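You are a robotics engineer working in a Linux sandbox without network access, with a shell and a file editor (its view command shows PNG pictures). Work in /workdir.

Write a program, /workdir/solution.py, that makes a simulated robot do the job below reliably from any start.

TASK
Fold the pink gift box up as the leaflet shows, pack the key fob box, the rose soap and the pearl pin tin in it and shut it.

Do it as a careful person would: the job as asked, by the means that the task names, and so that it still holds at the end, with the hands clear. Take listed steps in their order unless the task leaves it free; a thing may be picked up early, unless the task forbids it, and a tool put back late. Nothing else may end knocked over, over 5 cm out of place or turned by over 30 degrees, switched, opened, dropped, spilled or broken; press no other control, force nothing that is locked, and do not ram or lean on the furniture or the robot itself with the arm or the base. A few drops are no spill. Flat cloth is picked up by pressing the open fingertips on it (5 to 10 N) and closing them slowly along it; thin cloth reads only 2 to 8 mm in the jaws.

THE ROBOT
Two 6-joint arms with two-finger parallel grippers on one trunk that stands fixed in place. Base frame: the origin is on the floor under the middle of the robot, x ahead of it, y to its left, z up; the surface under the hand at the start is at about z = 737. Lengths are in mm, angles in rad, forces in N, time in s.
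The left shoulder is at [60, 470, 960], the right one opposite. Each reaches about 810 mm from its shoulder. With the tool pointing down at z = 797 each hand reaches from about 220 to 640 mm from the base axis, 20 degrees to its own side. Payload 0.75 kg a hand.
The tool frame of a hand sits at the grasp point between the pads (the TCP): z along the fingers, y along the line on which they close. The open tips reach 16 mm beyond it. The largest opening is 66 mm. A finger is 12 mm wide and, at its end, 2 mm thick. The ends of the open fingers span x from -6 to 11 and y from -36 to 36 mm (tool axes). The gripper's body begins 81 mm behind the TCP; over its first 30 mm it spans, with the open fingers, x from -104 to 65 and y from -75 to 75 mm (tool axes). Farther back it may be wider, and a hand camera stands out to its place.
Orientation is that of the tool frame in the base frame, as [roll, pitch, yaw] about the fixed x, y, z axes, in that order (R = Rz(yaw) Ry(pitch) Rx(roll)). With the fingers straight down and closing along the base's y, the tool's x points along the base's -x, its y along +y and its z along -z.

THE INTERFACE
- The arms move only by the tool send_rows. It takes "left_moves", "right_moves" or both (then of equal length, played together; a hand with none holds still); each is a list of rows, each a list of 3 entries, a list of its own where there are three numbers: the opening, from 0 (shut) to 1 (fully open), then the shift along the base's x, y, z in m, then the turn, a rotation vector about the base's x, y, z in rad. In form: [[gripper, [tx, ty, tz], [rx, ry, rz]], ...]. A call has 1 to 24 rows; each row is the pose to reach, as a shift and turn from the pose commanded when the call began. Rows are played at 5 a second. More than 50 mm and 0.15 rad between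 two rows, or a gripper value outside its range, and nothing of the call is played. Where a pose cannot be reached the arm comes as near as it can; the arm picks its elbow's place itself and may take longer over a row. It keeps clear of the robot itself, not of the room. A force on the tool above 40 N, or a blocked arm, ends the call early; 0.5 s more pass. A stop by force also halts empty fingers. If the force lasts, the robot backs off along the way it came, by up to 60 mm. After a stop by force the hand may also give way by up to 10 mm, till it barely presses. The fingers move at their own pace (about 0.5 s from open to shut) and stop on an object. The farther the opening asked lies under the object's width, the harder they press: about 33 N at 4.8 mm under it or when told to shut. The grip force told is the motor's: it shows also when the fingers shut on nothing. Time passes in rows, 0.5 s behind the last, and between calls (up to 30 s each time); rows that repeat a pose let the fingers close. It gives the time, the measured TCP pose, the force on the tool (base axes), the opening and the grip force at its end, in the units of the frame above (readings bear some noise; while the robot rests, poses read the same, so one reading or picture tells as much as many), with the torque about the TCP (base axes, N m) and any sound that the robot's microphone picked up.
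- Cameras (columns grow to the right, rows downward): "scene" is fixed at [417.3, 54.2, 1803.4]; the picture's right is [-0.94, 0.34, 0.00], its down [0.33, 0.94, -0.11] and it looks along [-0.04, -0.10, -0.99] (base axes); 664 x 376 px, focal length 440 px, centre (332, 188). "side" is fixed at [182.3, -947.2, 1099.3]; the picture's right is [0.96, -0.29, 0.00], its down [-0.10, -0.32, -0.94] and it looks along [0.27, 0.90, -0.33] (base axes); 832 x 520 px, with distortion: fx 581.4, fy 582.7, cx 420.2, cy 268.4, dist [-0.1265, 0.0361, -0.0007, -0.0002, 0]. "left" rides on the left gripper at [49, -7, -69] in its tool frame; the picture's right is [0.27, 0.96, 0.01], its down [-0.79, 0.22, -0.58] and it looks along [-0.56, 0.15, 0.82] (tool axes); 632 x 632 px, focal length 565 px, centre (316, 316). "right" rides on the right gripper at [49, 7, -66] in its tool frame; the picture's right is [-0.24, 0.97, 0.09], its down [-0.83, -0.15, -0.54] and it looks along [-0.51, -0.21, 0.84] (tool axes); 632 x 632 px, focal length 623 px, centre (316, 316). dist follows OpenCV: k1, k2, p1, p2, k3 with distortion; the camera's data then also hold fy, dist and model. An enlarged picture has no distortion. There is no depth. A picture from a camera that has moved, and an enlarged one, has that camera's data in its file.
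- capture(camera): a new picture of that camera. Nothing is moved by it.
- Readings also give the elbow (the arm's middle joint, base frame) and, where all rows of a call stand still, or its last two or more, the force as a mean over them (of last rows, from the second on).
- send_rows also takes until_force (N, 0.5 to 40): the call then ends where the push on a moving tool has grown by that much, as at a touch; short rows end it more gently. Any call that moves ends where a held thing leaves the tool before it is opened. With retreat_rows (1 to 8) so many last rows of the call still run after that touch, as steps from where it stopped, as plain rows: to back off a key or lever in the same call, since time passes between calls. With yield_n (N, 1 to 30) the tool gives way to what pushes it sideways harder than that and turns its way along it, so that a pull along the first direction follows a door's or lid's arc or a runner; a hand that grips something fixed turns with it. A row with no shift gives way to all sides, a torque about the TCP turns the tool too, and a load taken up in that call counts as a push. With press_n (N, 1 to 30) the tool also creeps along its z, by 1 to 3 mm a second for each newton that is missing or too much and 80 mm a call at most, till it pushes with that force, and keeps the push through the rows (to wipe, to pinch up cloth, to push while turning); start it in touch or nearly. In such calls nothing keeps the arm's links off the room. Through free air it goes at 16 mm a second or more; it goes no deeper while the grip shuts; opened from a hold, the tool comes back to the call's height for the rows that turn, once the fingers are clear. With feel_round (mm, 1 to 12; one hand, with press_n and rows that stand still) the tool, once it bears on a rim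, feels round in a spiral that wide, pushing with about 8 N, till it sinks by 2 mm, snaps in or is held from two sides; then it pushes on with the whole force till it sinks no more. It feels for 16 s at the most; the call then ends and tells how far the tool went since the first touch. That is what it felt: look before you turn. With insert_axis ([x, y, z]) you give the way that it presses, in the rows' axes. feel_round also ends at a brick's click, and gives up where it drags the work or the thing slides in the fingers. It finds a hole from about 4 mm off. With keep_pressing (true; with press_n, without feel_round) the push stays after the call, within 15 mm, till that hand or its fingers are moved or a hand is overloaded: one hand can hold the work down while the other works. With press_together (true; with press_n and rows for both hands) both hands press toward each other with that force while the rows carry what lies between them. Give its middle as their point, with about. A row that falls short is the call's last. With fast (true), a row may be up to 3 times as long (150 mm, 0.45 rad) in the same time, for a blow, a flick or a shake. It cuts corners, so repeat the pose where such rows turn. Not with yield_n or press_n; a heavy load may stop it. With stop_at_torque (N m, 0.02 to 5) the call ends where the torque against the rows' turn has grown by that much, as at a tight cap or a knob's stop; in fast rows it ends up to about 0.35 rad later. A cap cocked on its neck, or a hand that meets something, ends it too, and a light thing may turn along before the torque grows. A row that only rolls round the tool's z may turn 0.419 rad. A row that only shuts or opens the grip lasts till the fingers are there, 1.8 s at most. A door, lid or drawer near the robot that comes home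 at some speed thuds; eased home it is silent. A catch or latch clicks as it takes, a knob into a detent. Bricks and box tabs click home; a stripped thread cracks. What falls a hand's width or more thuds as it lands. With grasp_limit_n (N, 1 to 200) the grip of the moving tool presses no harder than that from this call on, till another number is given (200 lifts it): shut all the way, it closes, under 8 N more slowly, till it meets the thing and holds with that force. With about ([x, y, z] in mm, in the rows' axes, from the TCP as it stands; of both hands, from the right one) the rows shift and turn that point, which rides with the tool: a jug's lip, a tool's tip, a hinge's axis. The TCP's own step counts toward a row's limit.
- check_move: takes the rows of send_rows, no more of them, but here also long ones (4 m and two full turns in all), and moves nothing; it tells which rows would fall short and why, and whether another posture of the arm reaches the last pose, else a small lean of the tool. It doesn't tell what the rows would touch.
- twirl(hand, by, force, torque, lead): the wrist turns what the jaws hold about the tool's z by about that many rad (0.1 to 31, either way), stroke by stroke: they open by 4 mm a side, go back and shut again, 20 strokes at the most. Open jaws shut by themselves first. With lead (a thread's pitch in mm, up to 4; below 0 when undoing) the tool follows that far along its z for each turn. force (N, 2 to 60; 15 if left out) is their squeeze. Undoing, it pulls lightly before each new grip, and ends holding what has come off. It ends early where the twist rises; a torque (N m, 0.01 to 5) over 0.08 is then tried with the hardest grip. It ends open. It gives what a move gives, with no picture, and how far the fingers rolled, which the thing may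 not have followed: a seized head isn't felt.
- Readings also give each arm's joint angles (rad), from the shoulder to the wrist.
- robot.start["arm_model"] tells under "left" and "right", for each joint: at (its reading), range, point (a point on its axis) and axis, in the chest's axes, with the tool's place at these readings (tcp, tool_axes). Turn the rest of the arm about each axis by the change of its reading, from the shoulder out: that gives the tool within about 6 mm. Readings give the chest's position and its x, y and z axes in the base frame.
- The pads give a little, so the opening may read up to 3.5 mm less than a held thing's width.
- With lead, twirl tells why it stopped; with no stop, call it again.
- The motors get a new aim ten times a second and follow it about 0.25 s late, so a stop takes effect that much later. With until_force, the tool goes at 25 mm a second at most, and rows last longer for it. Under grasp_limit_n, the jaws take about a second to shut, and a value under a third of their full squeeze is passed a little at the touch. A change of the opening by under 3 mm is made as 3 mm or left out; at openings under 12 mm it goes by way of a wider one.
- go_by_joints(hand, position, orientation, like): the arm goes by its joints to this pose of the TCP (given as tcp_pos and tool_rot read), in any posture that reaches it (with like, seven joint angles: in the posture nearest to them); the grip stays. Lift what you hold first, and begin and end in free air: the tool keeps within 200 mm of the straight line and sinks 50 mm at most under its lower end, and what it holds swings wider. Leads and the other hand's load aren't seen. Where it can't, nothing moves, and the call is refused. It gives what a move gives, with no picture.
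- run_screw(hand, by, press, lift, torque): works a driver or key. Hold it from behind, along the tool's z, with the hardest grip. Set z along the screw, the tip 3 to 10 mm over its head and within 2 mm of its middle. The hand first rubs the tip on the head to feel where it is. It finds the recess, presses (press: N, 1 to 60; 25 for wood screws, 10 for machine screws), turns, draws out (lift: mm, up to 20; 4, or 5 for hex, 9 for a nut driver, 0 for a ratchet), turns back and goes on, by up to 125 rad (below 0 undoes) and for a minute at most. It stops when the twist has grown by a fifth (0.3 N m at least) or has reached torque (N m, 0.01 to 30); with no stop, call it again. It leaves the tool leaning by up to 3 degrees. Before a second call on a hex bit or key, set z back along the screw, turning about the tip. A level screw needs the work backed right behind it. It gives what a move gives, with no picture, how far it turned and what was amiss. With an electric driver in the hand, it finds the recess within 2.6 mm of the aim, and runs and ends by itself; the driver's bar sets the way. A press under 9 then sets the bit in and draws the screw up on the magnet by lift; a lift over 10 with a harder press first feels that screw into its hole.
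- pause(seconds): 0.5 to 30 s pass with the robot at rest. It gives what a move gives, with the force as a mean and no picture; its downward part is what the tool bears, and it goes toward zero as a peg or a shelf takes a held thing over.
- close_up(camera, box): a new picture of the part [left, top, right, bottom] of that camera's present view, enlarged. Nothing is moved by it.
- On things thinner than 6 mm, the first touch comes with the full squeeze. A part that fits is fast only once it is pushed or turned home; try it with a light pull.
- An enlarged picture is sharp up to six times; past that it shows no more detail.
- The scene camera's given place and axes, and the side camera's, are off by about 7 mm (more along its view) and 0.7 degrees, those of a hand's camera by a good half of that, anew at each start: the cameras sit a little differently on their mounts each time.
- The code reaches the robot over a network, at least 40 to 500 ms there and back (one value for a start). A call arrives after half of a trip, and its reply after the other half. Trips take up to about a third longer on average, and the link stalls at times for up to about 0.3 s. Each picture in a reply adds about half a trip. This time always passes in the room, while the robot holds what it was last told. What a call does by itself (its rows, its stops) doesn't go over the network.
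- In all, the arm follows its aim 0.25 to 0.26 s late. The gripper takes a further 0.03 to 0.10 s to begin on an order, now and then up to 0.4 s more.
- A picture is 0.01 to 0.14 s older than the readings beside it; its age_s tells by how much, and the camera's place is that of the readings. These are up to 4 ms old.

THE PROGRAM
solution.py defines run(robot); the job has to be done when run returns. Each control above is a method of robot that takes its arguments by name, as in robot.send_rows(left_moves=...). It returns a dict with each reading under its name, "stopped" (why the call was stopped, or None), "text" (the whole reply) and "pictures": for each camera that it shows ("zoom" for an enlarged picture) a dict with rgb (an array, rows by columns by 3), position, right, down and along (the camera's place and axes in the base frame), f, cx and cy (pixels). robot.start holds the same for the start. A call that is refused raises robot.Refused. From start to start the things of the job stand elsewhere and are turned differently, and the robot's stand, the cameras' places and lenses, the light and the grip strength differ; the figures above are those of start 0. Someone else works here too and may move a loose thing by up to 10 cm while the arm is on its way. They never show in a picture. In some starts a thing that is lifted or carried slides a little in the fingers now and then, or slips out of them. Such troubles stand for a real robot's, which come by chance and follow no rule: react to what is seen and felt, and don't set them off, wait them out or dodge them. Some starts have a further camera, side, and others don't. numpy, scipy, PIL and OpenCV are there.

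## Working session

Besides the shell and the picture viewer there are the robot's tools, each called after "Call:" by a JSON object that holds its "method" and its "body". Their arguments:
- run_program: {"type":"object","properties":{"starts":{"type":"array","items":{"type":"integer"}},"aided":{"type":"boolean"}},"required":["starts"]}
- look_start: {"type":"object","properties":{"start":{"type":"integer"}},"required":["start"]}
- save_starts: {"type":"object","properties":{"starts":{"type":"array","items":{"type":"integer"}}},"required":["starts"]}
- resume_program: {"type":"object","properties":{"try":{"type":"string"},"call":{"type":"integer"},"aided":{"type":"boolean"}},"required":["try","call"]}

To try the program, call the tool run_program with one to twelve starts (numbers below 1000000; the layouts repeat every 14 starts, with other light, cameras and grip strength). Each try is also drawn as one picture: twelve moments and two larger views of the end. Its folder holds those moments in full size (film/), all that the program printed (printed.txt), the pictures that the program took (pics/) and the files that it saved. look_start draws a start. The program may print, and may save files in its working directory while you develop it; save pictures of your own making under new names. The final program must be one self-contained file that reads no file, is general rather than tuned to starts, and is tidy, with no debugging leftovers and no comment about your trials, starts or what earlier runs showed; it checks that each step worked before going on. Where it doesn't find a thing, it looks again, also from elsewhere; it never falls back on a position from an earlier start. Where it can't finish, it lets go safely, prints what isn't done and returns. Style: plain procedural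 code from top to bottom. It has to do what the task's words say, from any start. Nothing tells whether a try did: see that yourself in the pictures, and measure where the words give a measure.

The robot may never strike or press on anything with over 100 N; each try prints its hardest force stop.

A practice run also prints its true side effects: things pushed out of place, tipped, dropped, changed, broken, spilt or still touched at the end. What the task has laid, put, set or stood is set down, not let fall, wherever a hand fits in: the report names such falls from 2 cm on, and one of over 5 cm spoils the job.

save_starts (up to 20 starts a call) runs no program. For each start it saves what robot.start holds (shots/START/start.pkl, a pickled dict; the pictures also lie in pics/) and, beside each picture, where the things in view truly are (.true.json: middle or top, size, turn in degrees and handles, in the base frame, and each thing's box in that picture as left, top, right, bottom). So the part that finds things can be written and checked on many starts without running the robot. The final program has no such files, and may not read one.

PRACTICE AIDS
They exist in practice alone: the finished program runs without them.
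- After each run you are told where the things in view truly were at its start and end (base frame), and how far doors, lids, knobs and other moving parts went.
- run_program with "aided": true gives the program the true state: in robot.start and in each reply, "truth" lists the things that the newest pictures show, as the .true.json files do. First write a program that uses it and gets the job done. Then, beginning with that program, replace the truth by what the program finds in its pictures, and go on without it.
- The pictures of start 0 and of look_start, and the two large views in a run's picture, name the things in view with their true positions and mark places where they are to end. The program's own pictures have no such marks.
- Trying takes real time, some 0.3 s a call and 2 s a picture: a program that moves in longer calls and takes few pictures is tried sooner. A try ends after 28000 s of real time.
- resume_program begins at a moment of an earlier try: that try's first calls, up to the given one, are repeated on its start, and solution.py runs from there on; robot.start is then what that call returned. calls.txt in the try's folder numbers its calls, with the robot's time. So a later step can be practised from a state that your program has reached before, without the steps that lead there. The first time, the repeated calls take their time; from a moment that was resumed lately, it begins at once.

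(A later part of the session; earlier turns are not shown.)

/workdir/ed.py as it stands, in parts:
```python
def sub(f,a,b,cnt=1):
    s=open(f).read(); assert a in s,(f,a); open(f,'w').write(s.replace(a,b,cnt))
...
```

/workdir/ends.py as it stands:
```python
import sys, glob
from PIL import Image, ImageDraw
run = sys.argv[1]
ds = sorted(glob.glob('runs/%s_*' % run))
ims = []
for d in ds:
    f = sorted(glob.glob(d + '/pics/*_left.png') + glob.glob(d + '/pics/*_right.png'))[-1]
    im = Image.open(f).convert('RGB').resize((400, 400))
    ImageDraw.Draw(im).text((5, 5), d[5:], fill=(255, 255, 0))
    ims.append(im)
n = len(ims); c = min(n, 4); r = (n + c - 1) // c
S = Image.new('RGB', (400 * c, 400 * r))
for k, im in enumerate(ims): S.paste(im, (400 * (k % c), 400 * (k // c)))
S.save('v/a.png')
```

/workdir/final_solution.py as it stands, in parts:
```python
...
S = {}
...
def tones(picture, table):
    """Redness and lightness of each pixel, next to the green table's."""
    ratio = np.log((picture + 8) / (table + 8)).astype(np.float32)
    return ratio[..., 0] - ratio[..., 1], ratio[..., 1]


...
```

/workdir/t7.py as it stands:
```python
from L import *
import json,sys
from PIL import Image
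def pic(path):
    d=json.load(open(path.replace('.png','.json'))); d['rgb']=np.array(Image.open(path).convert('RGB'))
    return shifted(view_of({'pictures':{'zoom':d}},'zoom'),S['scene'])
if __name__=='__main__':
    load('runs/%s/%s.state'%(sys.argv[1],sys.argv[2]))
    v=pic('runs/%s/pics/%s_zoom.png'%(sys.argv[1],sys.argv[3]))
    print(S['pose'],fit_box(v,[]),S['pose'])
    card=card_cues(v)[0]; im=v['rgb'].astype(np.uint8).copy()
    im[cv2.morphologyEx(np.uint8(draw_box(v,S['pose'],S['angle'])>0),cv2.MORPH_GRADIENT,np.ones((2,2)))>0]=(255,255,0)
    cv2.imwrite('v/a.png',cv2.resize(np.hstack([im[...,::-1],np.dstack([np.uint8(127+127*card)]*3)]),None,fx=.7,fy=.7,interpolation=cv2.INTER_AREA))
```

```bash
cd /workdir && ls && wc -l src/* && cat src/e_track.py
```

```text
L.py
Lold.py
__pycache__
a1.py
a2.py
a3.py
e.py
ed.py
ends.py
exp
final.py
final_solution.py
first.sh
geo.py
grid.py
last.sh
lastpics.py
lastscene.py
lay.py
log.sh
mk.sh
pics
res.sh
runs
sheet.py
shots
solution.py
src
src_bak_071
src_bak_088
src_bak_094
start0
t1.py
t10.py
t11.py
t12.py
t13.py
t14.py
t15.py
t16.py
t17.py
t18.py
t19.py
t2.py
t3.py
t4.py
t5.py
t6.py
t7.py
t8.py
t9.py
tab.py
util.py
v
    51 src/a_head.py
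   273 src/b_arm.py
   104 src/c_see.py
   203 src/d_cal.py
   153 src/e_track.py
   403 src/f_fold.py
   151 src/g_lid.py
   100 src/h_gift.py
   284 src/h_pack.py
   144 src/i_shut.py
    64 src/j_run.py
    50 src/kin.py
    75 src/lib0.py
    60 src/vis0.py
   157 src/z_dev.py
  2272 total
# ---------------------------------------------------------------- following the box as it is folded

def strip(half, start, end, end_half=None):
    return [(-half, start), (half, start), (end_half or half, end), (-(end_half or half), end)]


def list_panels():
    """Each panel of the blank: the panel it hangs on, the way out from its crease, that crease's distance, its outline."""
    panels = {'base': (None, Y, 0, strip(86.5, -81.6, 81.7)),
              'front': ('base', -Y, 81.6, strip(88, -81.6, -134.5)),
              'top': ('front', -Y, 134.5, strip(83.7, -134.5, -141.2)),
              'inner': ('top', -Y, 141.2, strip(83.7, -141.2, -193.5, 80.7)),
              'back': ('base', Y, 81.7, strip(86.5, 81.7, 134.6)),
              'lid': ('back', Y, 134.6, strip(82.1, 134.6, 287.2)),
              'flap': ('lid', Y, 287.2, strip(77.5, 287.2, 333.5, 66))}
    ear = np.array([(90, 78.3), (137.5, 78.3), (137.5, 119), (127.5, 138.3), (90, 138.3)])
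    wing = np.array([p for p in OUTLINE if p[0] > 82 and 140 < p[1] < 285])
    for sx in (1, -1):
        panels['side', sx] = ('base', sx * X, 86.5, np.array(strip(79.5, 86.5, 139.5))[:, ::-1] * [sx, 1])
        panels['wing', sx] = ('lid', sx * X, 82.1, wing * [sx, 1])
        for sy in (1, -1):
            panels['ear', sx, sy] = (('side', sx), sy * Y, 78.3, ear * [sx, sy])
    return {name: (parent, out, far, np.c_[outline, np.zeros(len(outline))]) for name, (parent, out, far, outline) in panels.items()}


def cut_edges(name):
    """Those edges of a panel that are no creases: the numbers of their two corners, and their outward normal."""
    corners = PANELS[name][3]
    creases = [p[1:3] for other, p in PANELS.items() if p[0] and name in (other, p[0])]
    edges = []
    for i in range(len(corners)):
        pair = [i, (i + 1) % len(corners)]
        if all(np.abs(corners[pair] @ out - far).max() > 1.5 for out, far in creases):
            normal = unit(cross(corners[pair[1]] - corners[i], Z))
            edges.append((pair, normal * np.sign(normal @ (corners[i] - corners.mean(0)))))
    return edges


PANELS = list_panels()
CUTS = {name: cut_edges(name) for name in PANELS}


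def folded(pose, angles):
    """For each panel its axes, and the corners of its two faces."""
    frames, shapes = {None: (turn(Z, pose[3]), pose[:3] + CARD / 2 * Z)}, {}
    for name, (parent, out, far, corners) in PANELS.items():
        R, p = frames[parent]
        bent = R @ turn(cross(out, Z), angles.get(name, 0))
        frames[name] = bent, p + (R - bent) @ out * far
        middle = corners @ bent.T + frames[name][1]
        shapes[name] = bent, np.array([middle + bent[:, 2], middle - bent[:, 2]])
    return shapes


def box_corners():
    return np.concatenate([faces[0] for _, faces in folded(S['pose'], S['angle']).values()])


def fine_pixels(view, points):
    return np.round(16 * np.clip(project(view, points), -4e3, 4e3)).astype(np.int32)


def draw_box(view, pose, angles):
    """The box as a camera would see it: 1 on the card's faces, 2 on its cut edges."""
    image = np.zeros(view['rgb'].shape[:2], np.uint8)
    for name, (R, faces) in sorted(folded(pose, angles).items(), key=lambda item: item[1][1][..., 2].mean()):
        uv, toward = fine_pixels(view, faces), unit(view['place'] - faces[0, 0]) @ R
        cv2.fillConvexPoly(image, cv2.convexHull(uv.reshape(-1, 2)), 1, shift=4)
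        for (i, j), normal in CUTS[name]:
            if normal @ toward > 0.55:
                cv2.fillConvexPoly(image, uv[[0, 0, 1, 1], [i, j, j, i]], 2, shift=4)
    return image


def card_cues(view):
    """How much each pixel looks like card (1) or table (-1), and how much like a cut edge."""
    scale = view['f'] / np.linalg.norm(view['place'] - S['pose'][:3])
    pink, grey = pinkness(view['rgb']), view['rgb'].min(2)
    low, high = np.percentile(pink, (10, 94))
    card = np.clip((2 * pink - low - high) / (high - low) * 1.3, -1, 1).astype(np.float32)
    neither = (np.abs(card) < 0.7) | (view['rgb'].max(2) < 0.47 * S['table'][view['camera']][1])
    known = 1 - cv2.morphologyEx(np.uint8(neither), cv2.MORPH_OPEN, disc(11 * scale + 4))
    ridge = cv2.morphologyEx(grey, cv2.MORPH_CLOSE, disc(4 * scale + 4)) - cv2.morphologyEx(grey, cv2.MORPH_OPEN, disc(4 * scale + 4))
    ridge = cv2.GaussianBlur(np.minimum(ridge / np.median(grey[card > 0.7]) / 0.4, 1), (0, 0), 0.8 * scale)
    return card * known, (ridge - 0.2) * cv2.erode(known, disc(5 * scale)), scale


def climb(score, start, moves, spans):
    """Search along each of the moves in turn, ever more finely, for the values with the best score."""
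    best = np.array(start, float)
    for span, count in spans:
        for move in moves:
            best = max((best + t * move for t in np.linspace(-span, span, count)), key=score)
    return best


def settle(differences, start, doubt, blurs):
    """The values near start that make pictures of differences the smallest, as they are blurred less and less."""
    def misses(v, blur):
        shrink = min(0.5, 1 / blur)
        small = [cv2.resize(image, None, fx=shrink, fy=shrink, interpolation=cv2.INTER_AREA) for image in differences(v)]
        return np.r_[np.ravel([cv2.GaussianBlur(image, (0, 0), blur * shrink) for image in small]) / shrink, 5 * (v - start) / doubt]
    best = np.array(start, float)
    for blur in blurs:
        for _ in range(3):
            steps = np.diag(doubt) * min(0.5, 0.1 * blur)
            slopes = np.array([misses(best + step, blur) - misses(best - step, blur) for step in steps]) / 2
            change = np.linalg.solve(slopes @ slopes.T, slopes @ misses(best, blur)) @ steps
            best = min((best - t * change for t in (0, 0.5, 1, 2, 3)), key=lambda v: np.sum(misses(v, blur)**2))
    return best


def fit_box(view, panels):
    """Fit the box's pose and these panels' angles to a picture. Tells how much of the model then lies off the card."""
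    card, ridge, scale = card_cues(view)
    if S['clicks']:  # gifts may now hide the tray's floor
        for cue in (card, ridge):
            cv2.fillConvexPoly(cue, fine_pixels(view, at(*np.transpose(strip(68, -68, 68)), TALL)), 0, shift=4)
    start = np.r_[np.delete(S['pose'], 2), [S['angle'][name] for name in panels]]

    def drawn(v):
        return draw_box(view, np.insert(v[:3], 2, S['pose'][2]), {**S['angle'], **dict(zip(panels, v[3:]))})

    def differences(v):
        image = drawn(v)
        return [((image > 0) * np.float32(2) - 1) * np.abs(card) - card, (ridge != 0) * ((image == 2) - np.maximum(ridge, 0))]

    def score(v):
        image = drawn(v)
        below = sum(max(0, -a) for name, a in zip(panels, v[3:]) if PANELS[name][0] == 'base')
        return (card[image > 0].sum() + 1.5 * ridge[image == 2].sum()) / scale**2 - 1.2 * np.abs(v - start)[3:].sum() - 50 * below
    doubt = np.r_[8, 8, 4, np.full(len(panels), 10)]
    best = settle(differences, start, doubt, scale * np.array([12, 5]))
    best = climb(score, best, np.eye(len(start))[3:], ((50, 27), (12, 11)))
    best = settle(differences, best, doubt, scale * np.array([4, 3, 2, 1.5]))
    S['pose'] = np.insert(best[:3], 2, S['pose'][2])
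    S['angle'].update(zip(panels, best[3:]))
    return np.mean(card[drawn(best) > 0] < -0.5)


def look(*panels):
    """Find with the scene camera where the box now is, and how far these panels are folded."""
    for margin in (30, 160, 30):
        corners = box_corners()
        view = scene_view(np.concatenate([corners + margin * d for d in (X, -X, Y, -Y)]))
        if margin > 100:
            card = card_cues(view)[0]
            S['pose'] = climb(lambda pose: card[draw_box(view, pose, S['angle']) > 0].sum(), S['pose'],
                              np.diag([1, 1, 0, 0.4])[[0, 1, 3]], ((120, 21), (60, 21), (30, 21), (10, 11)))
        elif fit_box(view, panels) < 0.03:
            return
    raise RuntimeError('the box does not look as it should')
```

```bash
cd /workdir && cat src/h_gift.py && cat t18.py
```

```text
# ---------------------------------------------------------------- finding the gifts

FOB, SOAP, TIN = GIFTS = ('key fob box', 'rose soap', 'pearl pin tin')
SIZES = {FOB: (86, 46), SOAP: (71, 46), TIN: (54, 54)}
RADII = {FOB: 50, SOAP: 43, TIN: 29}
LIKENESS = {FOB: 0.5, SOAP: 0.2, TIN: 0.5}
TALL = 19
GRID = np.dstack(np.mgrid[-64:65:2, -64:65:2])


def tones(picture, table):
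    """Redness and lightness of each pixel, next to the green table's."""
    ratio = np.log((picture + 8) / (table + 8)).astype(np.float32)
    return ratio[..., 0] - ratio[..., 1], ratio[..., 1]


def patch(name, yaw, longer=0, wider=0, x=0, y=0):
    """A gift's shape from above, at 2 mm a pixel, made longer and wider by so much."""
    u, v = np.moveaxis((GRID - [x, y]) @ turn(Z, yaw)[:2, :2], 2, 0)
    length, breadth = np.add(SIZES[name], (longer, wider)) / 2
    inside = (1 - np.hypot(u / length, v / breadth)) * length if name == TIN else np.minimum(length - np.abs(u), breadth - np.abs(v))
    return np.clip(inside / 2 + 0.5, 0, 1).astype(np.float32)


def spot_gift(view, name, middle, reach, taken=()):
    """The best likeness of a gift within reach of a point and away from the taken places, or None.

    At a point above the table, the gift is taken to rest on those that are packed."""
    corner, level, heaped = middle[:2] - reach - 64, middle[2] + 0.6 * TALL, middle[2] > S['pose'][2] + 5
    shown = dict(view, rgb=view['rgb'] * (1 - view['hidden'][..., None]))
    picture = from_above(shown, corner - 0.5, 2 * np.add(reach, (65, 65)), 1, level)
    seen = cv2.erode(np.float32(picture.max(2) > 0), disc(5))
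    for gift in S['gifts'].values():
        if gift.get('packed') and not (heaped and gift['name'] == FOB):
            outline = cv2.boxPoints((gift['place'][:2] - corner, np.add(SIZES[gift['name']], 10.0 - 6 * heaped), gift['yaw']))
            cv2.fillConvexPoly(seen, outline[:, ::-1].round().astype(np.int32), 0)
    seen = seen[::2, ::2]
    red, light = tones(cv2.resize(picture, None, fx=0.5, fy=0.5, interpolation=cv2.INTER_AREA), S['table'][view['camera']])
    rosy, ground = np.clip(3.5 * red - 1.3, 0, 1) * seen, np.clip(1.8 - 12 * red, 0, 1) * seen
    bright = np.clip(6 * light - 0.1, 0, 1) * np.clip(12 * red - 0.4, 0, 1)
    own = seen * (np.clip(-0.7 - 2.5 * light, 0, 1) * (1 - rosy) * (1 - ground) if name == FOB else bright)
    card = from_above(dict(view, rgb=draw_box(view, S['pose'], S['angle'])), corner, red.shape, 2, level)
    card = (card > 0) * np.clip(8 * red - 3, 1 - seen, 1)
    clutter = own + 0.3 * (1 - ground) * (1 - card)

    def mean(image, weights):
        return cv2.matchTemplate(image, weights / weights.sum(), cv2.TM_CCORR)
    choices = []
    for yaw in range(0, 1 if name == TIN else 180, 9):
        score = mean(own - rosy / 2, patch(name, yaw, -4, -4))
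        if name == SOAP:  # face up it has rosy ends; face down it is plain, much like the tin
            core, ends = patch(name, yaw, -26, -6), patch(name, yaw, -3, -6) - patch(name, yaw, -15, -6)
            face_up = np.minimum(1.2 * mean(own, core), 1.5 * mean(rosy, ends)) - mean(rosy, core) / 2
            score = np.maximum(face_up, score - 0.4) if TIN in S['gifts'] else face_up
        score -= mean(clutter, patch(name, yaw, 28, 28) - patch(name, yaw, 14, 14))
        for place in taken:
            cv2.circle(score, ((place[:2] - corner - 64) / 2).astype(int).tolist()[::-1], 18, -1, -1)
        choices.append((score.max(), np.unravel_index(score.argmax(), score.shape), yaw))
    score, (i, j), yaw = max(choices, key=lambda c: c[0])
    if score < LIKENESS[name] * (0.4 if heaped else 0.5 if np.max(reach) > 20 else 1):
        print('   no', name, 'score %.2f' % score)  # DEV
        return None
    card = np.maximum(card, cv2.morphologyEx(np.uint8(red > 0.4), cv2.MORPH_OPEN, disc(9)) * (1 - own))
    shape = (np.clip(16 * red - 1, 0, 1) * (1 - card))[i:i + 65, j:j + 65]
    fit = np.r_[yaw, 0, 0, 0, 0]
    if not heaped:
        fit = settle(lambda v: [2 * (patch(name, *v) - shape) * seen[i:i + 65, j:j + 65]], fit, np.full(5, 12), (3, 1.5))
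    place = np.r_[corner + 64 + [2 * i, 2 * j] + fit[3:], middle[2]]
    sized = np.abs(fit[1 + in_tray(place, 65):3] - 2).max() < 14  # one that leans on a wall looks shorter
    return dict(name=name, place=place, yaw=fit[0], sized=sized, score=score, fit=fit)


def spot_closely(name, place, reach):
    """A gift near a place, as an enlarged picture shows it, or None."""
    return spot_gift(scene_view([place + (71 + reach) * d for d in (X, -X, Y, -Y)]), name, place, reach)


def likenesses(name):
    """Close looks at what may be a gift: where it last was, wherever a picture suggests it, and on top of the packed ones."""
    if name in S['gifts']:
        yield spot_closely(name, S['gifts'][name]['place'], 14)
    taken = [gift['place'] for other, gift in S['gifts'].items() if other != name]
    for view in search_views():
        wrong = []
        while len(wrong) < 3 and (gift := spot_gift(view, name, np.r_[450, 0, S['pose'][2]], (320, 560), taken + wrong)):
            wrong.append(gift['place'])
            yield spot_closely(name, gift['place'], 14) if view['camera'] == 'scene' else gift
    if any(gift.get('packed') for gift in S['gifts'].values()):
        yield spot_closely(name, at(0, 0, 0.6 * TALL), 56)


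def find_gift(name):
    """Look for a gift till a close picture bears it out."""
    for gift in likenesses(name):
        if gift and gift['sized']:
            gift_note(gift)  # DEV
            S['gifts'][name] = gift
            return gift
    raise RuntimeError('the %s is not to be found' % name)
from t7 import *
import glob
load('runs/103_start49/cal.state'); S['scene']=np.zeros(6)
fs=sorted(glob.glob('runs/104_start63/pics/*zoom.png'))
S['table']['scene']=table_colour(pic(fs[0])['rgb']); print(S['table']['scene'])
ims=[]
for f in (fs[-12],fs[-1]):
    v=pic(f); card=card_cues(v)[0]
    ims.append(np.hstack([v['rgb'].astype(np.uint8)[...,::-1],np.dstack([np.uint8(127+127*card)]*3)]))
print(v['rgb'][330:350,100:200].mean((0,1)), v['rgb'][330:350,100:200].std((0,1)))
cv2.imwrite('v/a.png',cv2.resize(np.hstack(ims),None,fx=.6,fy=.6,interpolation=cv2.INTER_AREA))
```

```bash
cd /workdir && cat src/c_see.py && cat t7.py && cat src/h_pack.py
```

```text
# ---------------------------------------------------------------- pictures

def view_of(reply, name):
    """A reply's picture with its camera; a hand's camera also in the tool's axes."""
    pic = reply['pictures'][name]
    axes = Rotation.from_matrix(np.column_stack([pic['right'], pic['down'], pic['along']])).as_matrix()
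    rgb = cv2.GaussianBlur(np.asarray(pic['rgb'], np.float32), (0, 0), 0.9)
    return dict(camera=name.replace('zoom', 'scene'), rgb=rgb, place=np.array(pic['position'], float), axes=axes, f=pic['f'],
                centre=np.array([pic['cx'], pic['cy']]) - 0.5, hidden=np.zeros(rgb.shape[:2], np.float32))


def shifted(view, change):
    """The view from a camera moved by change[:3] (mm) and turned by change[3:] (degrees)."""
    return dict(view, place=view['place'] + change[:3], axes=rot(np.radians(change[3:])) @ view['axes'])


def scene_view(points=None):
    """A picture by the scene camera, enlarged on these points if there are any."""
    if points is None:
        view = view_of(S['robot'].capture(camera='scene'), 'scene')
    else:
        whole = shifted(S['whole'], S['scene'])
        size = np.array(whole['rgb'].shape[1::-1])
        uv = project(whole, np.asarray(points))
        half = np.minimum(size * np.max((np.ptp(uv, axis=0) + 16) / size) / 2, size / 2)
        middle = np.clip((uv.min(0) + uv.max(0)) / 2, half, size - half)
        box = np.r_[middle - half, middle + half].round().astype(int).tolist()
        view = view_of(S['robot'].close_up(camera='scene', box=box), 'zoom')
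    return shifted(view, S['scene'])


def hand_view(h):
    """A picture by a hand's camera, placed where the calibration says."""
    view = view_of(S['robot'].capture(camera=h), h)
    p, R = read_pose(h)
    place, axes = S['mount'].setdefault(h, (R.T @ (view['place'] - p), R.T @ view['axes']))
    q = ik(h, p, R)
    p, R = fk(h, q + S['offset'][h])
    return dict(view, place=p + R @ place, axes=R @ axes, joints=q, hidden=S['fingers'].get(h, view['hidden']))


def search_views():
    """Pictures of the table: by the scene camera, then by each hand from several places."""
    yield scene_view()
    for h in HANDS:
        views = []
        for bearing in (-5, 20, 45):
            out = turn(Z, MIRROR[h] * bearing) @ X
            swing({h: (SHOULDER[h] + 270 * out + 90 * Z, frame(-Z, -out))}, 1.0)
            views.append(hand_view(h))
        park(h)
        yield from views


def project(view, points):
    d = (points - view['place']) @ view['axes']
    return d[..., :2] / np.maximum(d[..., 2:], 1) * view['f'] + view['centre']


def sample(image, uv, outside=0):
    uv = np.clip(uv, -9e3, 9e3).astype(np.float32)
    return cv2.remap(image, uv[..., 0], uv[..., 1], cv2.INTER_LINEAR, borderValue=outside)


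def from_above(view, corner, shape, step, z):
    """The picture laid on the level z: rows run along the base's x, columns along its y."""
    x, y = np.meshgrid(corner[0] + step * np.arange(shape[0]), corner[1] + step * np.arange(shape[1]), indexing='ij')
    return sample(view['rgb'], project(view, np.dstack([x, y, np.full(x.shape, z)])))


def pinkness(rgb):
    return (rgb[..., 0] - rgb[..., 1]) / (rgb[..., 0] + rgb[..., 1] + 20)


def table_colour(picture):
    other = np.maximum(picture[..., 0], picture[..., 2])
    green = (picture[..., 1] - other) / (picture[..., 1] + other + 60)
    return np.median(picture[green >= np.percentile(green, 92)], axis=0)


def disc(size):
    return cv2.getStructuringElement(cv2.MORPH_ELLIPSE, (int(size) | 1,) * 2)


def find_edges(view, points, along, outward, reach):
    """Where the card's pink ends near each point: (found, pixel, pixel normal)."""
    uv = project(view, points)
    n = (project(view, points + along) - uv)[:, ::-1] * [1, -1]
    n /= np.linalg.norm(n, axis=1, keepdims=True) + 1e-9
    n *= np.sign(np.sum(n * (project(view, points + outward) - uv), 1, keepdims=True))
    steps = np.arange(-reach - 5, reach + 6)
    rays = uv[:, None] + steps[None, :, None] * n[:, None]
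    rgb, seen = sample(view['rgb'], rays), sample(view['hidden'], rays, 1) < 0.01
    red = rgb[..., 0]
    fall = -np.gradient(red, axis=1) * 2
    edge = np.zeros_like(seen)
    edge[:, 3:-3] = seen[:, :-6] & seen[:, 6:] & (pinkness(rgb)[:, :-6] > 0.03) & (red[:, 6:] < 0.85 * red[:, :-6])
    score = fall * edge * (1 - 0.5 * np.abs(steps) / steps[-1])
    i, j = np.arange(len(uv)), np.clip(score.argmax(1), 1, len(steps) - 2)
    a, b, c = fall[i, j - 1], fall[i, j], fall[i, j + 1]
    fine = np.clip(0.5 * (a - c) / np.minimum(a - 2 * b + c, -1e-3), -1, 1)
    return score[i, j] > 10, uv + n * (steps[j] + fine)[:, None], n


from L import *
import json,sys
from PIL import Image
def pic(path):
    d=json.load(open(path.replace('.png','.json'))); d['rgb']=np.array(Image.open(path).convert('RGB'))
    return shifted(view_of({'pictures':{'zoom':d}},'zoom'),S['scene'])
if __name__=='__main__':
    load('runs/%s/%s.state'%(sys.argv[1],sys.argv[2]))
    v=pic('runs/%s/pics/%s_zoom.png'%(sys.argv[1],sys.argv[3]))
    print(S['pose'],fit_box(v,[]),S['pose'])
    card=card_cues(v)[0]; im=v['rgb'].astype(np.uint8).copy()
    im[cv2.morphologyEx(np.uint8(draw_box(v,S['pose'],S['angle'])>0),cv2.MORPH_GRADIENT,np.ones((2,2)))>0]=(255,255,0)
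    cv2.imwrite('v/a.png',cv2.resize(np.hstack([im[...,::-1],np.dstack([np.uint8(127+127*card)]*3)]),None,fx=.7,fy=.7,interpolation=cv2.INTER_AREA))

# ---------------------------------------------------------------- moving the gifts

# For each gift: its place in the box (toward the robot, toward the lid) and how it is turned there.
PLACES = {FOB: (-33, 2, 90), SOAP: (31, -24, 0), TIN: (32, 40, 90)}


def home(name):
    return at(PLACES[name][0] * near_side(), PLACES[name][1])


def list_obstacles(moved):
    """Note the axes and the extent of the box's panels and of the gifts that stay."""
    solids = folded(S['pose'], S['angle'])
    for name in set(GIFTS) - {moved}:
        R, half = turn(Z, S['gifts'][name]['yaw']), np.r_[np.divide(SIZES[name], 2), TALL]
        solids[name] = R, S['gifts'][name]['place'] + np.array([[R @ half, -R @ half]])
    S['bounds'] = {name: (R, (corners @ R).min((0, 1)), (corners @ R).max((0, 1))) for name, (R, corners) in solids.items()}


def room(tip, R, names=None):
    """How near a hand in this pose comes to the obstacles, or to those named."""
    points = tip + HULL @ R.T
    gaps = []
    for name in names or S['bounds']:
        axes, low, high = S['bounds'][name]
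        gaps.append(np.maximum(0, np.maximum(low - points @ axes, points @ axes - high)))
    return np.linalg.norm(gaps, axis=2).min()


def carry_path(h, name, first, stops):
    """Poses that take a gift through stops (x, y, spin), or None where the lid or the arm's reach forbids it.

    The gift stays low, rises only for the tray's walls, and leans only where the arm is stretched."""
    far = np.r_[0, np.cumsum(np.linalg.norm(np.diff(stops, axis=0), axis=1) + 1e-3)]
    path = []
    for d in np.linspace(0, far[-1], 4 + int(far[-1] / 25)):
        x, y, spin = [np.interp(d, far, values) for values in np.transpose(stops)]
        place, R = np.array([max(x, 195 + RADII[name]), y, S['pose'][2] + 36]), turn(Z, spin) @ first
        if S['angle']['front'] > 45 and np.linalg.norm(np.maximum(0, np.abs(in_box(place)[:2]) - 88)) < RADII[name] + 35:
            place[2] += 44
        beyond = np.linalg.norm(place - (WRIST + TIP[2]) * R[:, 2] - SHOULDER[h]) - 580
        lean = np.clip(beyond / 3.3, 0, min(d, far[-1] - d, 70) / 2)
        place, R = place + 0.6 * lean * Z, turn(cross(heading(h, place), Z), lean) @ R
        if strain(h, place, R) > 1.15 or room(place, R, ['lid', 'flap'] + WINGS) < 22:
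            return None
        path.append((place, R))
    return path if np.abs(np.diff([tip_joints(h, *pose) for pose in path], axis=0)).max() < 1.5 else None


def askew(gift, yaw):
    """By how many degrees a gift is turned from this yaw."""
    return 0 if gift['name'] == TIN else (gift['yaw'] - yaw + 90) % 180 - 90


def viewpoint(gift, R):
    """Where the fingertips are while the hand's camera looks at a gift."""
    return np.r_[(gift['place'] + 20 * R[:, 0] - 80 * R[:, 2])[:2], S['pose'][2] + 90]


def grips(gift, place, yaws):
    """Ways (cost, hand, axes, spin) to take a gift and lay it on a place at one of these yaws, the easiest first."""
    start, choices = gift['place'], []
    for h in HANDS:
        for yaw in np.arange(0, 360, 20) if gift['name'] == TIN else gift['yaw'] + np.array([0, 180]):
            for tilt in range(-40, 41, 10):
                first = frame(-Z, turn(Z, yaw) @ X) @ turn(Y, tilt)
                picking = max(strain(h, tip, first) for tip in (start + 5 * Z, start + 45 * Z, viewpoint(gift, first)))
                if picking > 1.15 or room(start + 4 * Z, first) < 1:
                    continue
                for spin in [(last - yaw) % 360 - back for last in yaws for back in (0, 360)]:
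                    last = turn(Z, spin) @ first
                    worst = max(picking, *[strain(h, place + z * Z, last) for z in (5, 80)])
                    rolls = np.degrees([tip_joints(h, start, first)[5], tip_joints(h, place, last)[5]])
                    if worst < 1.15 and abs(spin) < 200 and room(place + 4 * Z, last) > 1:
                        choices.append((2 * worst**2 + abs(tilt) / 60 + np.abs(rolls).max() / 570 + abs(spin) / 900, h, first, spin))
    return sorted(choices, key=lambda c: c[0])


def plan_carry(gift, place, yaws):
    """The hand and the path that take a gift to a place, straight or by a lane beside the lid, or None."""
    list_obstacles(gift['name'])
    straight = gift['place'][:2] + np.outer([0, 0.2, 0.85, 1], (place - gift['place'])[:2])
    lanes = [np.array([straight[0], (x, straight[1, 1]), (x, at(0, y)[1]), straight[3]]) for x in range(470, 600, 25) for y in (70, 20)]
    for _, h, first, spin in grips(gift, place, yaws)[:12]:
        for lane in [straight] + lanes:
            for share in ([0, 0.2, 0.85, 1], [0, 1, 1, 1], [0, 0, 0, 1]):
                if path := carry_path(h, gift['name'], first, np.c_[lane, spin * np.array(share)]):
                    return h, path
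    return None


def still_there(h, gift, slack):
    """The gift as a hand's camera shows it, or None if that is not about where and how it lay."""
    seen = spot_gift(hand_view(h), gift['name'], gift['place'], 30)
    gift_note(seen, gift)  # DEV
    if seen and np.linalg.norm(seen['place'] - gift['place']) < slack and abs(askew(seen, gift['yaw'])) < 15:
        return seen
    return None


def pick(h, gift, R):
    """Look at a gift from above and from close by, and take it if it still lies there. Tells whether the hand holds it."""
    hover(h, viewpoint(gift, R), R, 1, height=0)
    if not (seen := still_there(h, gift, 22)):
        return False
    tip, R = seen['place'] + (4 + 5 * abs(R[2, 0]) + CARD * in_tray(seen['place'])) * Z, turn(Z, askew(seen, gift['yaw'])) @ R
    move(h, to(tip + 28 * Z, R))
    move(h, tip + 23 * Z)
    if not still_there(h, seen, 14):
        return False
    push(h, tip, rest=2)
    if tip_now(h)[2] > tip[2] + 8:
        return False
    push(h, to(grip=0), rest=6, grasp_limit_n=14)
    tr('held' + G(h), h)  # DEV
    if abs(width(h) - TALL) < 8 and not in_tray(tip):  # it stands on its edge: tip it over, away from the box
        push(h, to(grip=0.5), to(), tip + 30 * Z, tip + 30 * Z + 45 * R[:, 1] * np.sign(R[:, 1] @ (tip - at(0, 0))))
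        return False
    return abs(width(h) - SIZES[gift['name']][1]) < 9


def laid(gift, path):
    """The gift as it lies after it is taken along a path."""
    return dict(gift, place=np.r_[path[-1][0][:2], S['pose'][2]], yaw=gift['yaw'] + np.degrees(rvec(path[-1][1] @ path[0][1].T)[2]))


def follow_box(path):
    """Look whether the box is still there. Gives the path, moved along with the box if it is not."""
    before, spots = S['pose'], [in_box(tip) for tip, _ in path]
    look()
    if np.linalg.norm(S['pose'] - before) < 12:
        S['pose'] = before
    return [(at(*spot), turn(Z, S['pose'][3] - before[3]) @ R) for spot, (_, R) in zip(spots, path)]


def carry(gift, h, path):
    """Take a gift along a path and set it down. Tells whether it has stayed in the fingers till then."""
    print('   carry', gift['name'], h, path[0][0][:2].round(), path[-1][0][:2].round(), 'tilt %.0f strain %.2f' % (np.degrees(np.arcsin(path[0][1][2, 0])), max(strain(h, *p) for p in path)))  # DEV
    if not pick(h, gift, path[0][1]):
        let_go(h, 1, 40)
        park(h)
        return False
    held, S['carrier'] = width(h), h
    move(h, *[to(*pose) for pose in path], speed=120)
    if in_tray(path[-1][0]) and S['clicks']:
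        path = follow_box(path)
    place, R = path[-1]
    if width(h) > held - 5:
        gift.update(laid(gift, path))
        move(h, to(place, R), gift['place'] + 32 * Z, speed=80)
    if kept := width(h) > held - 5:
        push(h, gift['place'] + (3 + 5 * abs(R[2, 0]) + CARD * in_tray(place)) * Z, to(force=-2 * Z), speed=30)
    tr('down' + G(h), h)  # DEV
    S['carrier'] = None
    push(h, to(grip=min(1, (held + 9) / OPENING)), rest=2)
    push(h, place, speed=100, grasp_limit_n=200)
    move(h, *[to(tip + 10 * Z, R) for tip, R in path[::-1]])
    park(h)
    return kept


def free_places(gift, outlines, near):
    """The best places on the bare table, clear of these outlines: near a point, easy to reach and in the open."""
    step, corner, radius = 4, np.array([150, -560]), RADII[gift['name']]
    picture = from_above(scene_view(), corner, (160, 280), step, S['pose'][2])
    red, light = tones(picture, S['table']['scene'])
    blue = cv2.blur(np.float32(tones(picture[..., ::-1], S['table']['scene'][::-1])[0] > 0.15), (15, 15))
    bare, clear = np.uint8((red < 0.07) & (light > -0.7) & (light < 0.2)), np.ones(red.shape, np.uint8)

    def cells(points):
        return ((points[..., :2] - corner) / step)[..., ::-1].round().astype(np.int32)
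    cv2.circle(bare, cells(gift['place']).tolist(), (radius + 12) // step, 1, -1)
    for outline in outlines:
        cv2.fillPoly(clear, [cells(outline)], 0)
    for name in set(GIFTS) - {gift['name']}:
        cv2.circle(clear, cells(S['gifts'][name]['place']).tolist(), (RADII[name] + 8) // step, 0, -1)
    low = 1 - cv2.morphologyEx(np.uint8((light > 0.2) & (red < 0.3)), cv2.MORPH_OPEN, disc(4)) * clear
    gaps = [step * cv2.distanceTransform(mask, cv2.DIST_L2, 5) - radius for mask in (cv2.medianBlur(bare, 3), clear, low | bare)]
    choices = []
    for i, j in 3 * np.argwhere(((gaps[0] > 8) & (gaps[1] > 14))[::3, ::3]):
        place = np.r_[corner + [step * i, step * j], S['pose'][2]]
        reach = min(np.linalg.norm((place - SHOULDER[h])[:2]) for h in HANDS)
        dislike = 3 * max(0, reach - 500) + 6 * max(0, 115 - radius - gaps[2][i, j]) + 150 * blue[i, j]
        if place[0] > 300 and np.linalg.norm(place - gift['place']) > 25:
            choices.append((np.linalg.norm(place[:2] - near[:2]) + dislike, place))
    places = []
    for _, place in sorted(choices, key=lambda c: c[0]):
        if len(places) < 8 and all(np.linalg.norm(place - p) > 30 for p in places):
            places.append(place)
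    return places


def plan_aside(gift, places, suits):
    """The hand and the path that take a gift to the first of these places where it then suits, or None."""
    for place in places:
        if plan := plan_carry(gift, place, gift['yaw'] + np.arange(0, 360, 30)):
            if suits(laid(gift, plan[1])):
                return plan
    return None


def drag_gift(gift, place):
    """Slide a gift some way toward a place by pressing on its top. One that lies far out is hooked and drawn nearer."""
    tip, step = gift['place'] + (TALL + 2) * Z, place - gift['place']
    step = step * min(1, 110 / np.linalg.norm(step))
    h = min(HANDS, key=lambda h: np.linalg.norm(tip - SHOULDER[h]))
    if np.linalg.norm((tip - SHOULDER[h])[:2]) > 560:
        tip, step = gift['place'] + (RADII[gift['name']] + 12) * heading(h, tip) + 12 * Z, -58 * heading(h, tip)
    choices = [frame(-Z, turn(Z, yaw) @ step) @ turn(Y, tilt) for yaw in (0, 180, 45, 135, 225, 315, 90, 270) for tilt in range(-50, 41, 10)]
    R = min(choices, key=lambda R: max(strain(h, tip + d, R) for d in (0, 75 * Z, step))**2 + abs(R[2, 0]) + 5 * (room(tip, R) < 1))
    print('   DRAG', gift['name'], h, tip, step, R[2, 0], strain(h, tip, R))  # DEV
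    hover(h, tip, R, 0.3, height=0)
    move(h, tip + 12 * Z)
    push(h, tip, to(force=-6 * Z), to(tip + step, force=-6 * Z), rest=2)
    push(h, tip_now(h))
    tr('dragged', h)  # DEV
    let_go(h, 0.3)
    park(h)


def set_aside(gifts, outlines, suits=bool):
    """Take the first gift that allows it to a free place that suits, or to where the other hand can take it there.

    If none does, one is slid. The box lies in the first of the outlines now."""
    for gift in gifts:
        free = free_places(gift, outlines, gift['place'])
        require(free, 'there is no room to set the %s aside' % gift['name'])
        plan = plan_aside(gift, free, suits)
        plan = plan or plan_aside(gift, free_places(gift, outlines[:1], (400, 0)), lambda moved: plan_aside(moved, free[:2], suits))
        if plan:
            return carry(gift, *plan)
    drag_gift(gift, free[0])


def clear_room(poses):
    """Set those gifts aside that lie where the blank is to be slid and folded."""
    outlines = [np.float32(at(*BLANK.T, pose=pose)[:, :2]) for pose in poses]

    def depth(gift):
        return RADII[gift['name']] + max(cv2.pointPolygonTest(outline, gift['place'][:2].tolist(), True) for outline in outlines)
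    for _ in range(8):
        in_the_way = [gift for gift in map(find_gift, GIFTS) if depth(gift) > 0]
        if not in_the_way:
            return
        set_aside(sorted(in_the_way, key=depth), outlines)
    raise RuntimeError('the gifts are still in the way')


def card_seen(place, breadth):
    """How much of a square about a place in the box shows the scene camera bare card."""
    view = scene_view([at(0, 0) + 120 * d for d in (X, -X, Y, -Y)])
    return sample(card_cues(view)[0], project(view, place + GRID @ [X, Y] * breadth / 128 + TALL * Z)).mean()


def at_home(gift):
    return np.linalg.norm(gift['place'] - home(gift['name'])) < 12 and abs(askew(gift, S['pose'][3] + PLACES[gift['name']][2])) < 12


def plan_packing(gift):
    return plan_carry(gift, home(gift['name']), S['pose'][3] + PLACES[gift['name']][2] + np.array([0, 180]))


def pack(name):
    """Put a gift at its place in the box, by way of a handier place on the table if need be."""
    set_down = False
    for tries in range(6):
        look()
        if np.linalg.norm((S['pose'] - station(356, 0)) * [1, 0.5, 0, 2]) > 32:
            place_tray()
        for other in GIFTS[:GIFTS.index(name)]:
            S['gifts'][other]['place'] = at(*S['gifts'][other]['packed'])
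        gift = S['gifts'][name]
        if not (set_down and at_home(gift) and card_seen(home(name), 32) < 0.45):
            gift = find_gift(name)
        plan = None if set_down and at_home(gift) else plan_packing(gift)
        if in_tray(gift['place']) and (tries > 2 or not plan):
            gift['packed'] = tuple(in_box(gift['place']))
            return
        if plan:
            set_down = carry(gift, *plan)
        else:
            set_aside([gift], [at(*np.transpose(strip(150, -150, 260)))], plan_packing)
    raise RuntimeError('the %s is not in the box' % name)
```

```bash
cd /workdir && python3 ends.py 104 && cp v/a.png v/b.png && python3 t18.py
```

```text
[100.1 114.4 126.3]
[60.9 61.4 75.3] [0.8 0.8 0.8]
```

View /workdir/v/b.png

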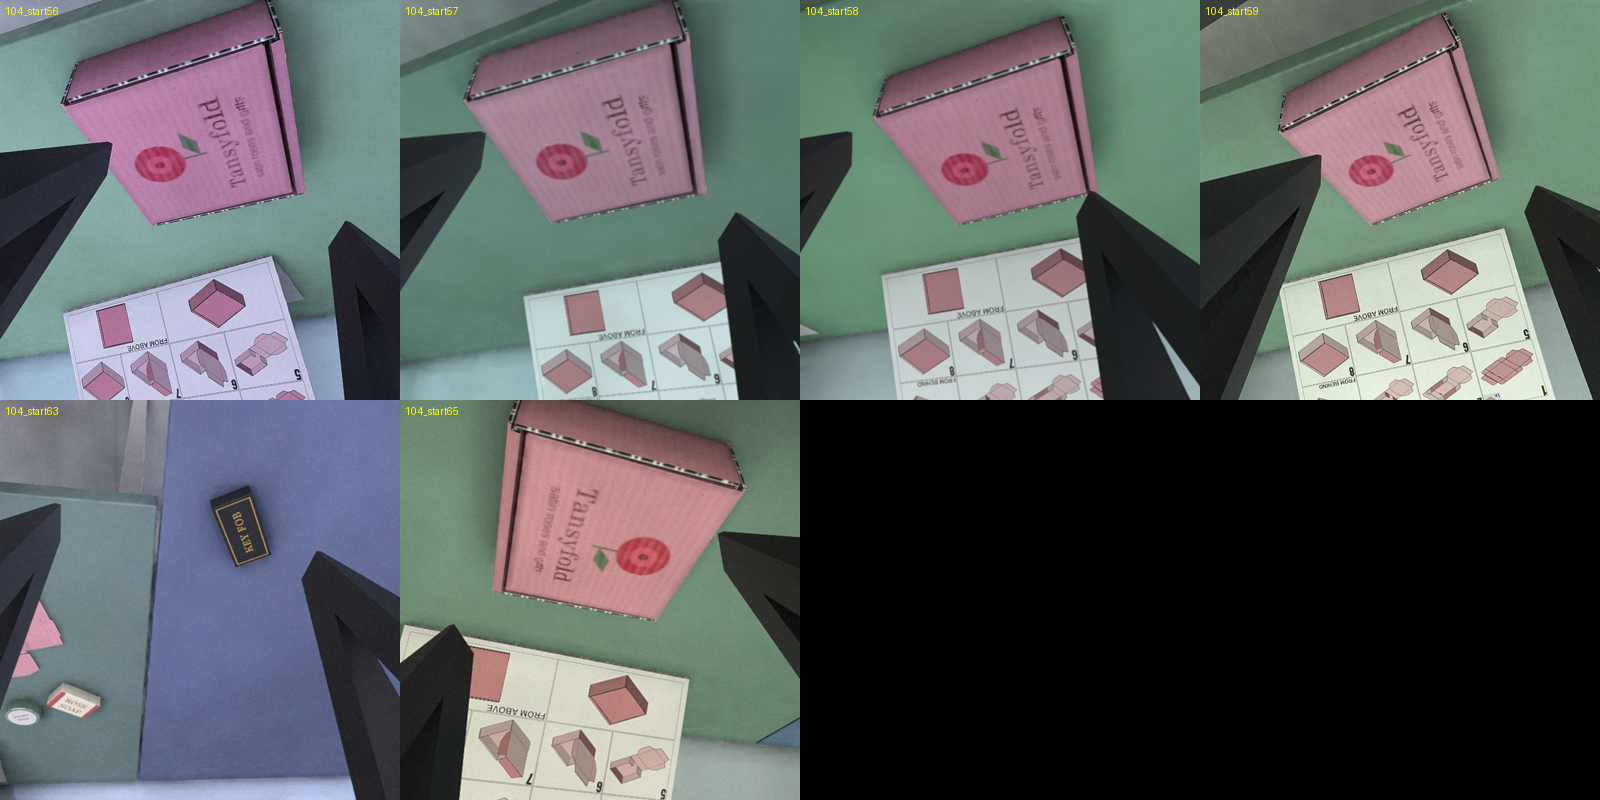

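View /workdir/v/a.png

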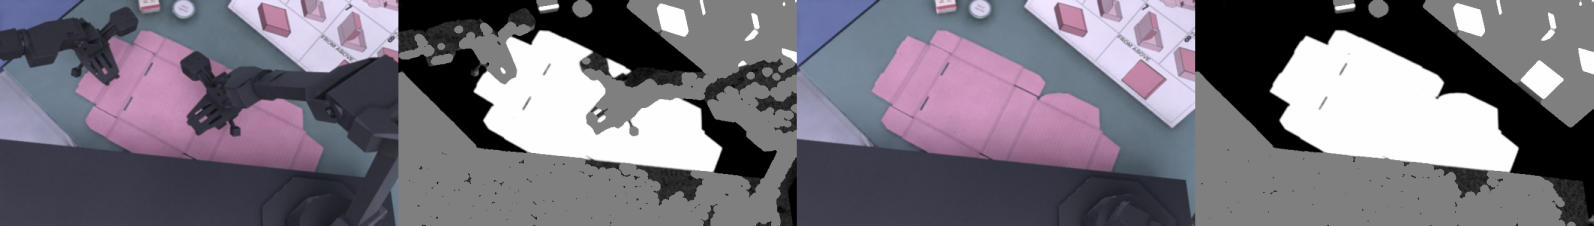

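```bash
cd /workdir && cp -r src src_bak_104 && python3 - <<'E'
from ed import *
sub('src/e_track.py',"""    neither = (np.abs(card) < 0.7) | (view['rgb'].max(2) < 0.47 * S['table'][view['camera']][1])
""","""    table = S['table'][view['camera']]
    red, light = tones(view['rgb'], table)
    robot = (view['rgb'].max(2) < 0.47 * table[1]) | (card < 0) & (red > 0.06) & (light < -0.25)
    neither = (np.abs(card) < 0.7) | robot
""",1)
sub('src/h_pack.py',"gaps = [step * cv2.distanceTransform(mask, cv2.DIST_L2, 5) - radius for","gaps = [step * np.minimum(cv2.distanceTransform(mask, cv2.DIST_L2, 5), 250) - radius for",1)
E
./mk.sh exp/m1.py; python3 t18.py; cat t4.py t8.py t10.py t19.py
```

```text
[100.1 114.4 126.3]
[60.9 61.4 75.3] [0.8 0.8 0.8]
from t7 import *
import glob,io,contextlib
from multiprocessing import Pool
def one(d):
    load(d+'/cal.state')
    if 'whole' not in S or len(S.get('gifts',{}))<3: return ''
    v=pic(sorted(glob.glob(d+'/pics/*_scene.png'))[2]); out=d[5:]
    for g in (SOAP,TIN,FOB):
        with contextlib.redirect_stdout(io.StringIO()):
            f=spot_gift(v,g,(450,0),(320,560),[x['place'] for n,x in S['gifts'].items() if n!=g])
            w=spot_gift(v,g,(450,0),(320,560),[x['place'] for n,x in S['gifts'].items()])
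        out+=' | %.2f %2.0f next %.2f'%(f['score'],np.linalg.norm(f['place']-S['gifts'][g]['place']),w['score'] if w else 0)
    return out
print('\n'.join(Pool(4).map(one,sorted(glob.glob('runs/08[24]_*')))))
from t7 import *
import glob,L,io,contextlib
for run in sys.argv[1:]:
    s=run
    for k,(n,st) in enumerate(zip(GIFTS,'fob soap tin'.split())):
        load('runs/%s/%s.state'%(run,st))
        calls=[l.split() for l in open('runs/%s/calls.txt'%run)]; nz=sum(c[-1]=='close_up' for c in calls if c[0].isdigit() and int(c[0])<=S['n'])
        v=pic(sorted(glob.glob('runs/%s/pics/*_zoom.png'%run))[nz-1])
        for m in GIFTS[:k]: S['gifts'][m].update(packed=True,yaw=S['pose'][3]+PLACES[m][2])
        with contextlib.redirect_stdout(io.StringIO()) as o: g=spot_gift(v,n,S['pose'],70)
        s+=' | '+(o.getvalue().strip() if not g else '%.2f %s %s y%.0f'%(g['score'],(in_box(g['place'])[:2]-np.multiply(PLACES[n][:2],[near_side(),1])).round(),g['fit'][1:3].round(),g['yaw']))
    print(s)
from t7 import *
import glob,L,io,contextlib
ims=[]
for run,st,n in (('087_start25','soap',TIN),('087_start27','fob',SOAP),('087_start28','soap',TIN)):
    load('runs/%s/%s.state'%(run,st))
    fs=sorted(glob.glob('runs/%s/pics/*_zoom.png'%run))
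    v=pic(fs[-2]); im=cv2.imread(fs[-2])
    for mid,reach,c in ((np.r_[450,0,S['pose'][2]],(320,560),(0,255,0)),(at(0,0,0.6*TALL),56,(255,0,0))):
        g=spot_gift(v,n,mid,reach)
        print(run,n,g and (round(float(g['score']),2),in_box(g['place']).round(),g['fit'].round(),g['sized']))
        if g:
            pts=cv2.boxPoints((g['place'][:2],np.add(SIZES[n],0.),float(g['yaw'])))
            cv2.polylines(im,[project(v,np.c_[pts,np.full(4,g['place'][2]+TALL)]).astype(np.int32)],True,c,1)
    u=project(v,at(0,0)).astype(int); ims.append(cv2.resize(im[max(0,u[1]-110):,max(0,u[0]-150):][:220,:260],(520,440)))
cv2.imwrite('v/a.png',np.hstack(ims))
from t7 import *
import glob
S['scene']=np.zeros(6); rows={}
for f in sorted(glob.glob('shots/*/pics/*scene.png')+glob.glob('runs/*/pics/000_scene.png')):
    n=int(re.search(r'(?:shots/|start)(\d+)',f)[1])
    if n in rows: continue
    v=pic(f); t=table_colour(v['rgb'])
    uv=project(v,np.array([(150,y,833.) for y in range(-250,251,20)])).round().astype(int)
    uv=uv[(uv>=0).all(1)&(uv<v['rgb'].shape[1::-1]).all(1)]
    if not len(uv): continue
    p=np.median(v['rgb'][uv[:,1],uv[:,0]],0); red,light=tones(p,t)
    rows[n]=np.r_[t,p,100*red,100*light]
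a=np.array(list(rows.values())); print(len(a)); print(np.percentile(a,[0,5,50,95,100],axis=0))
for n in sorted(rows,key=lambda n:rows[n][6])[:7]: print(n,rows[n])
```

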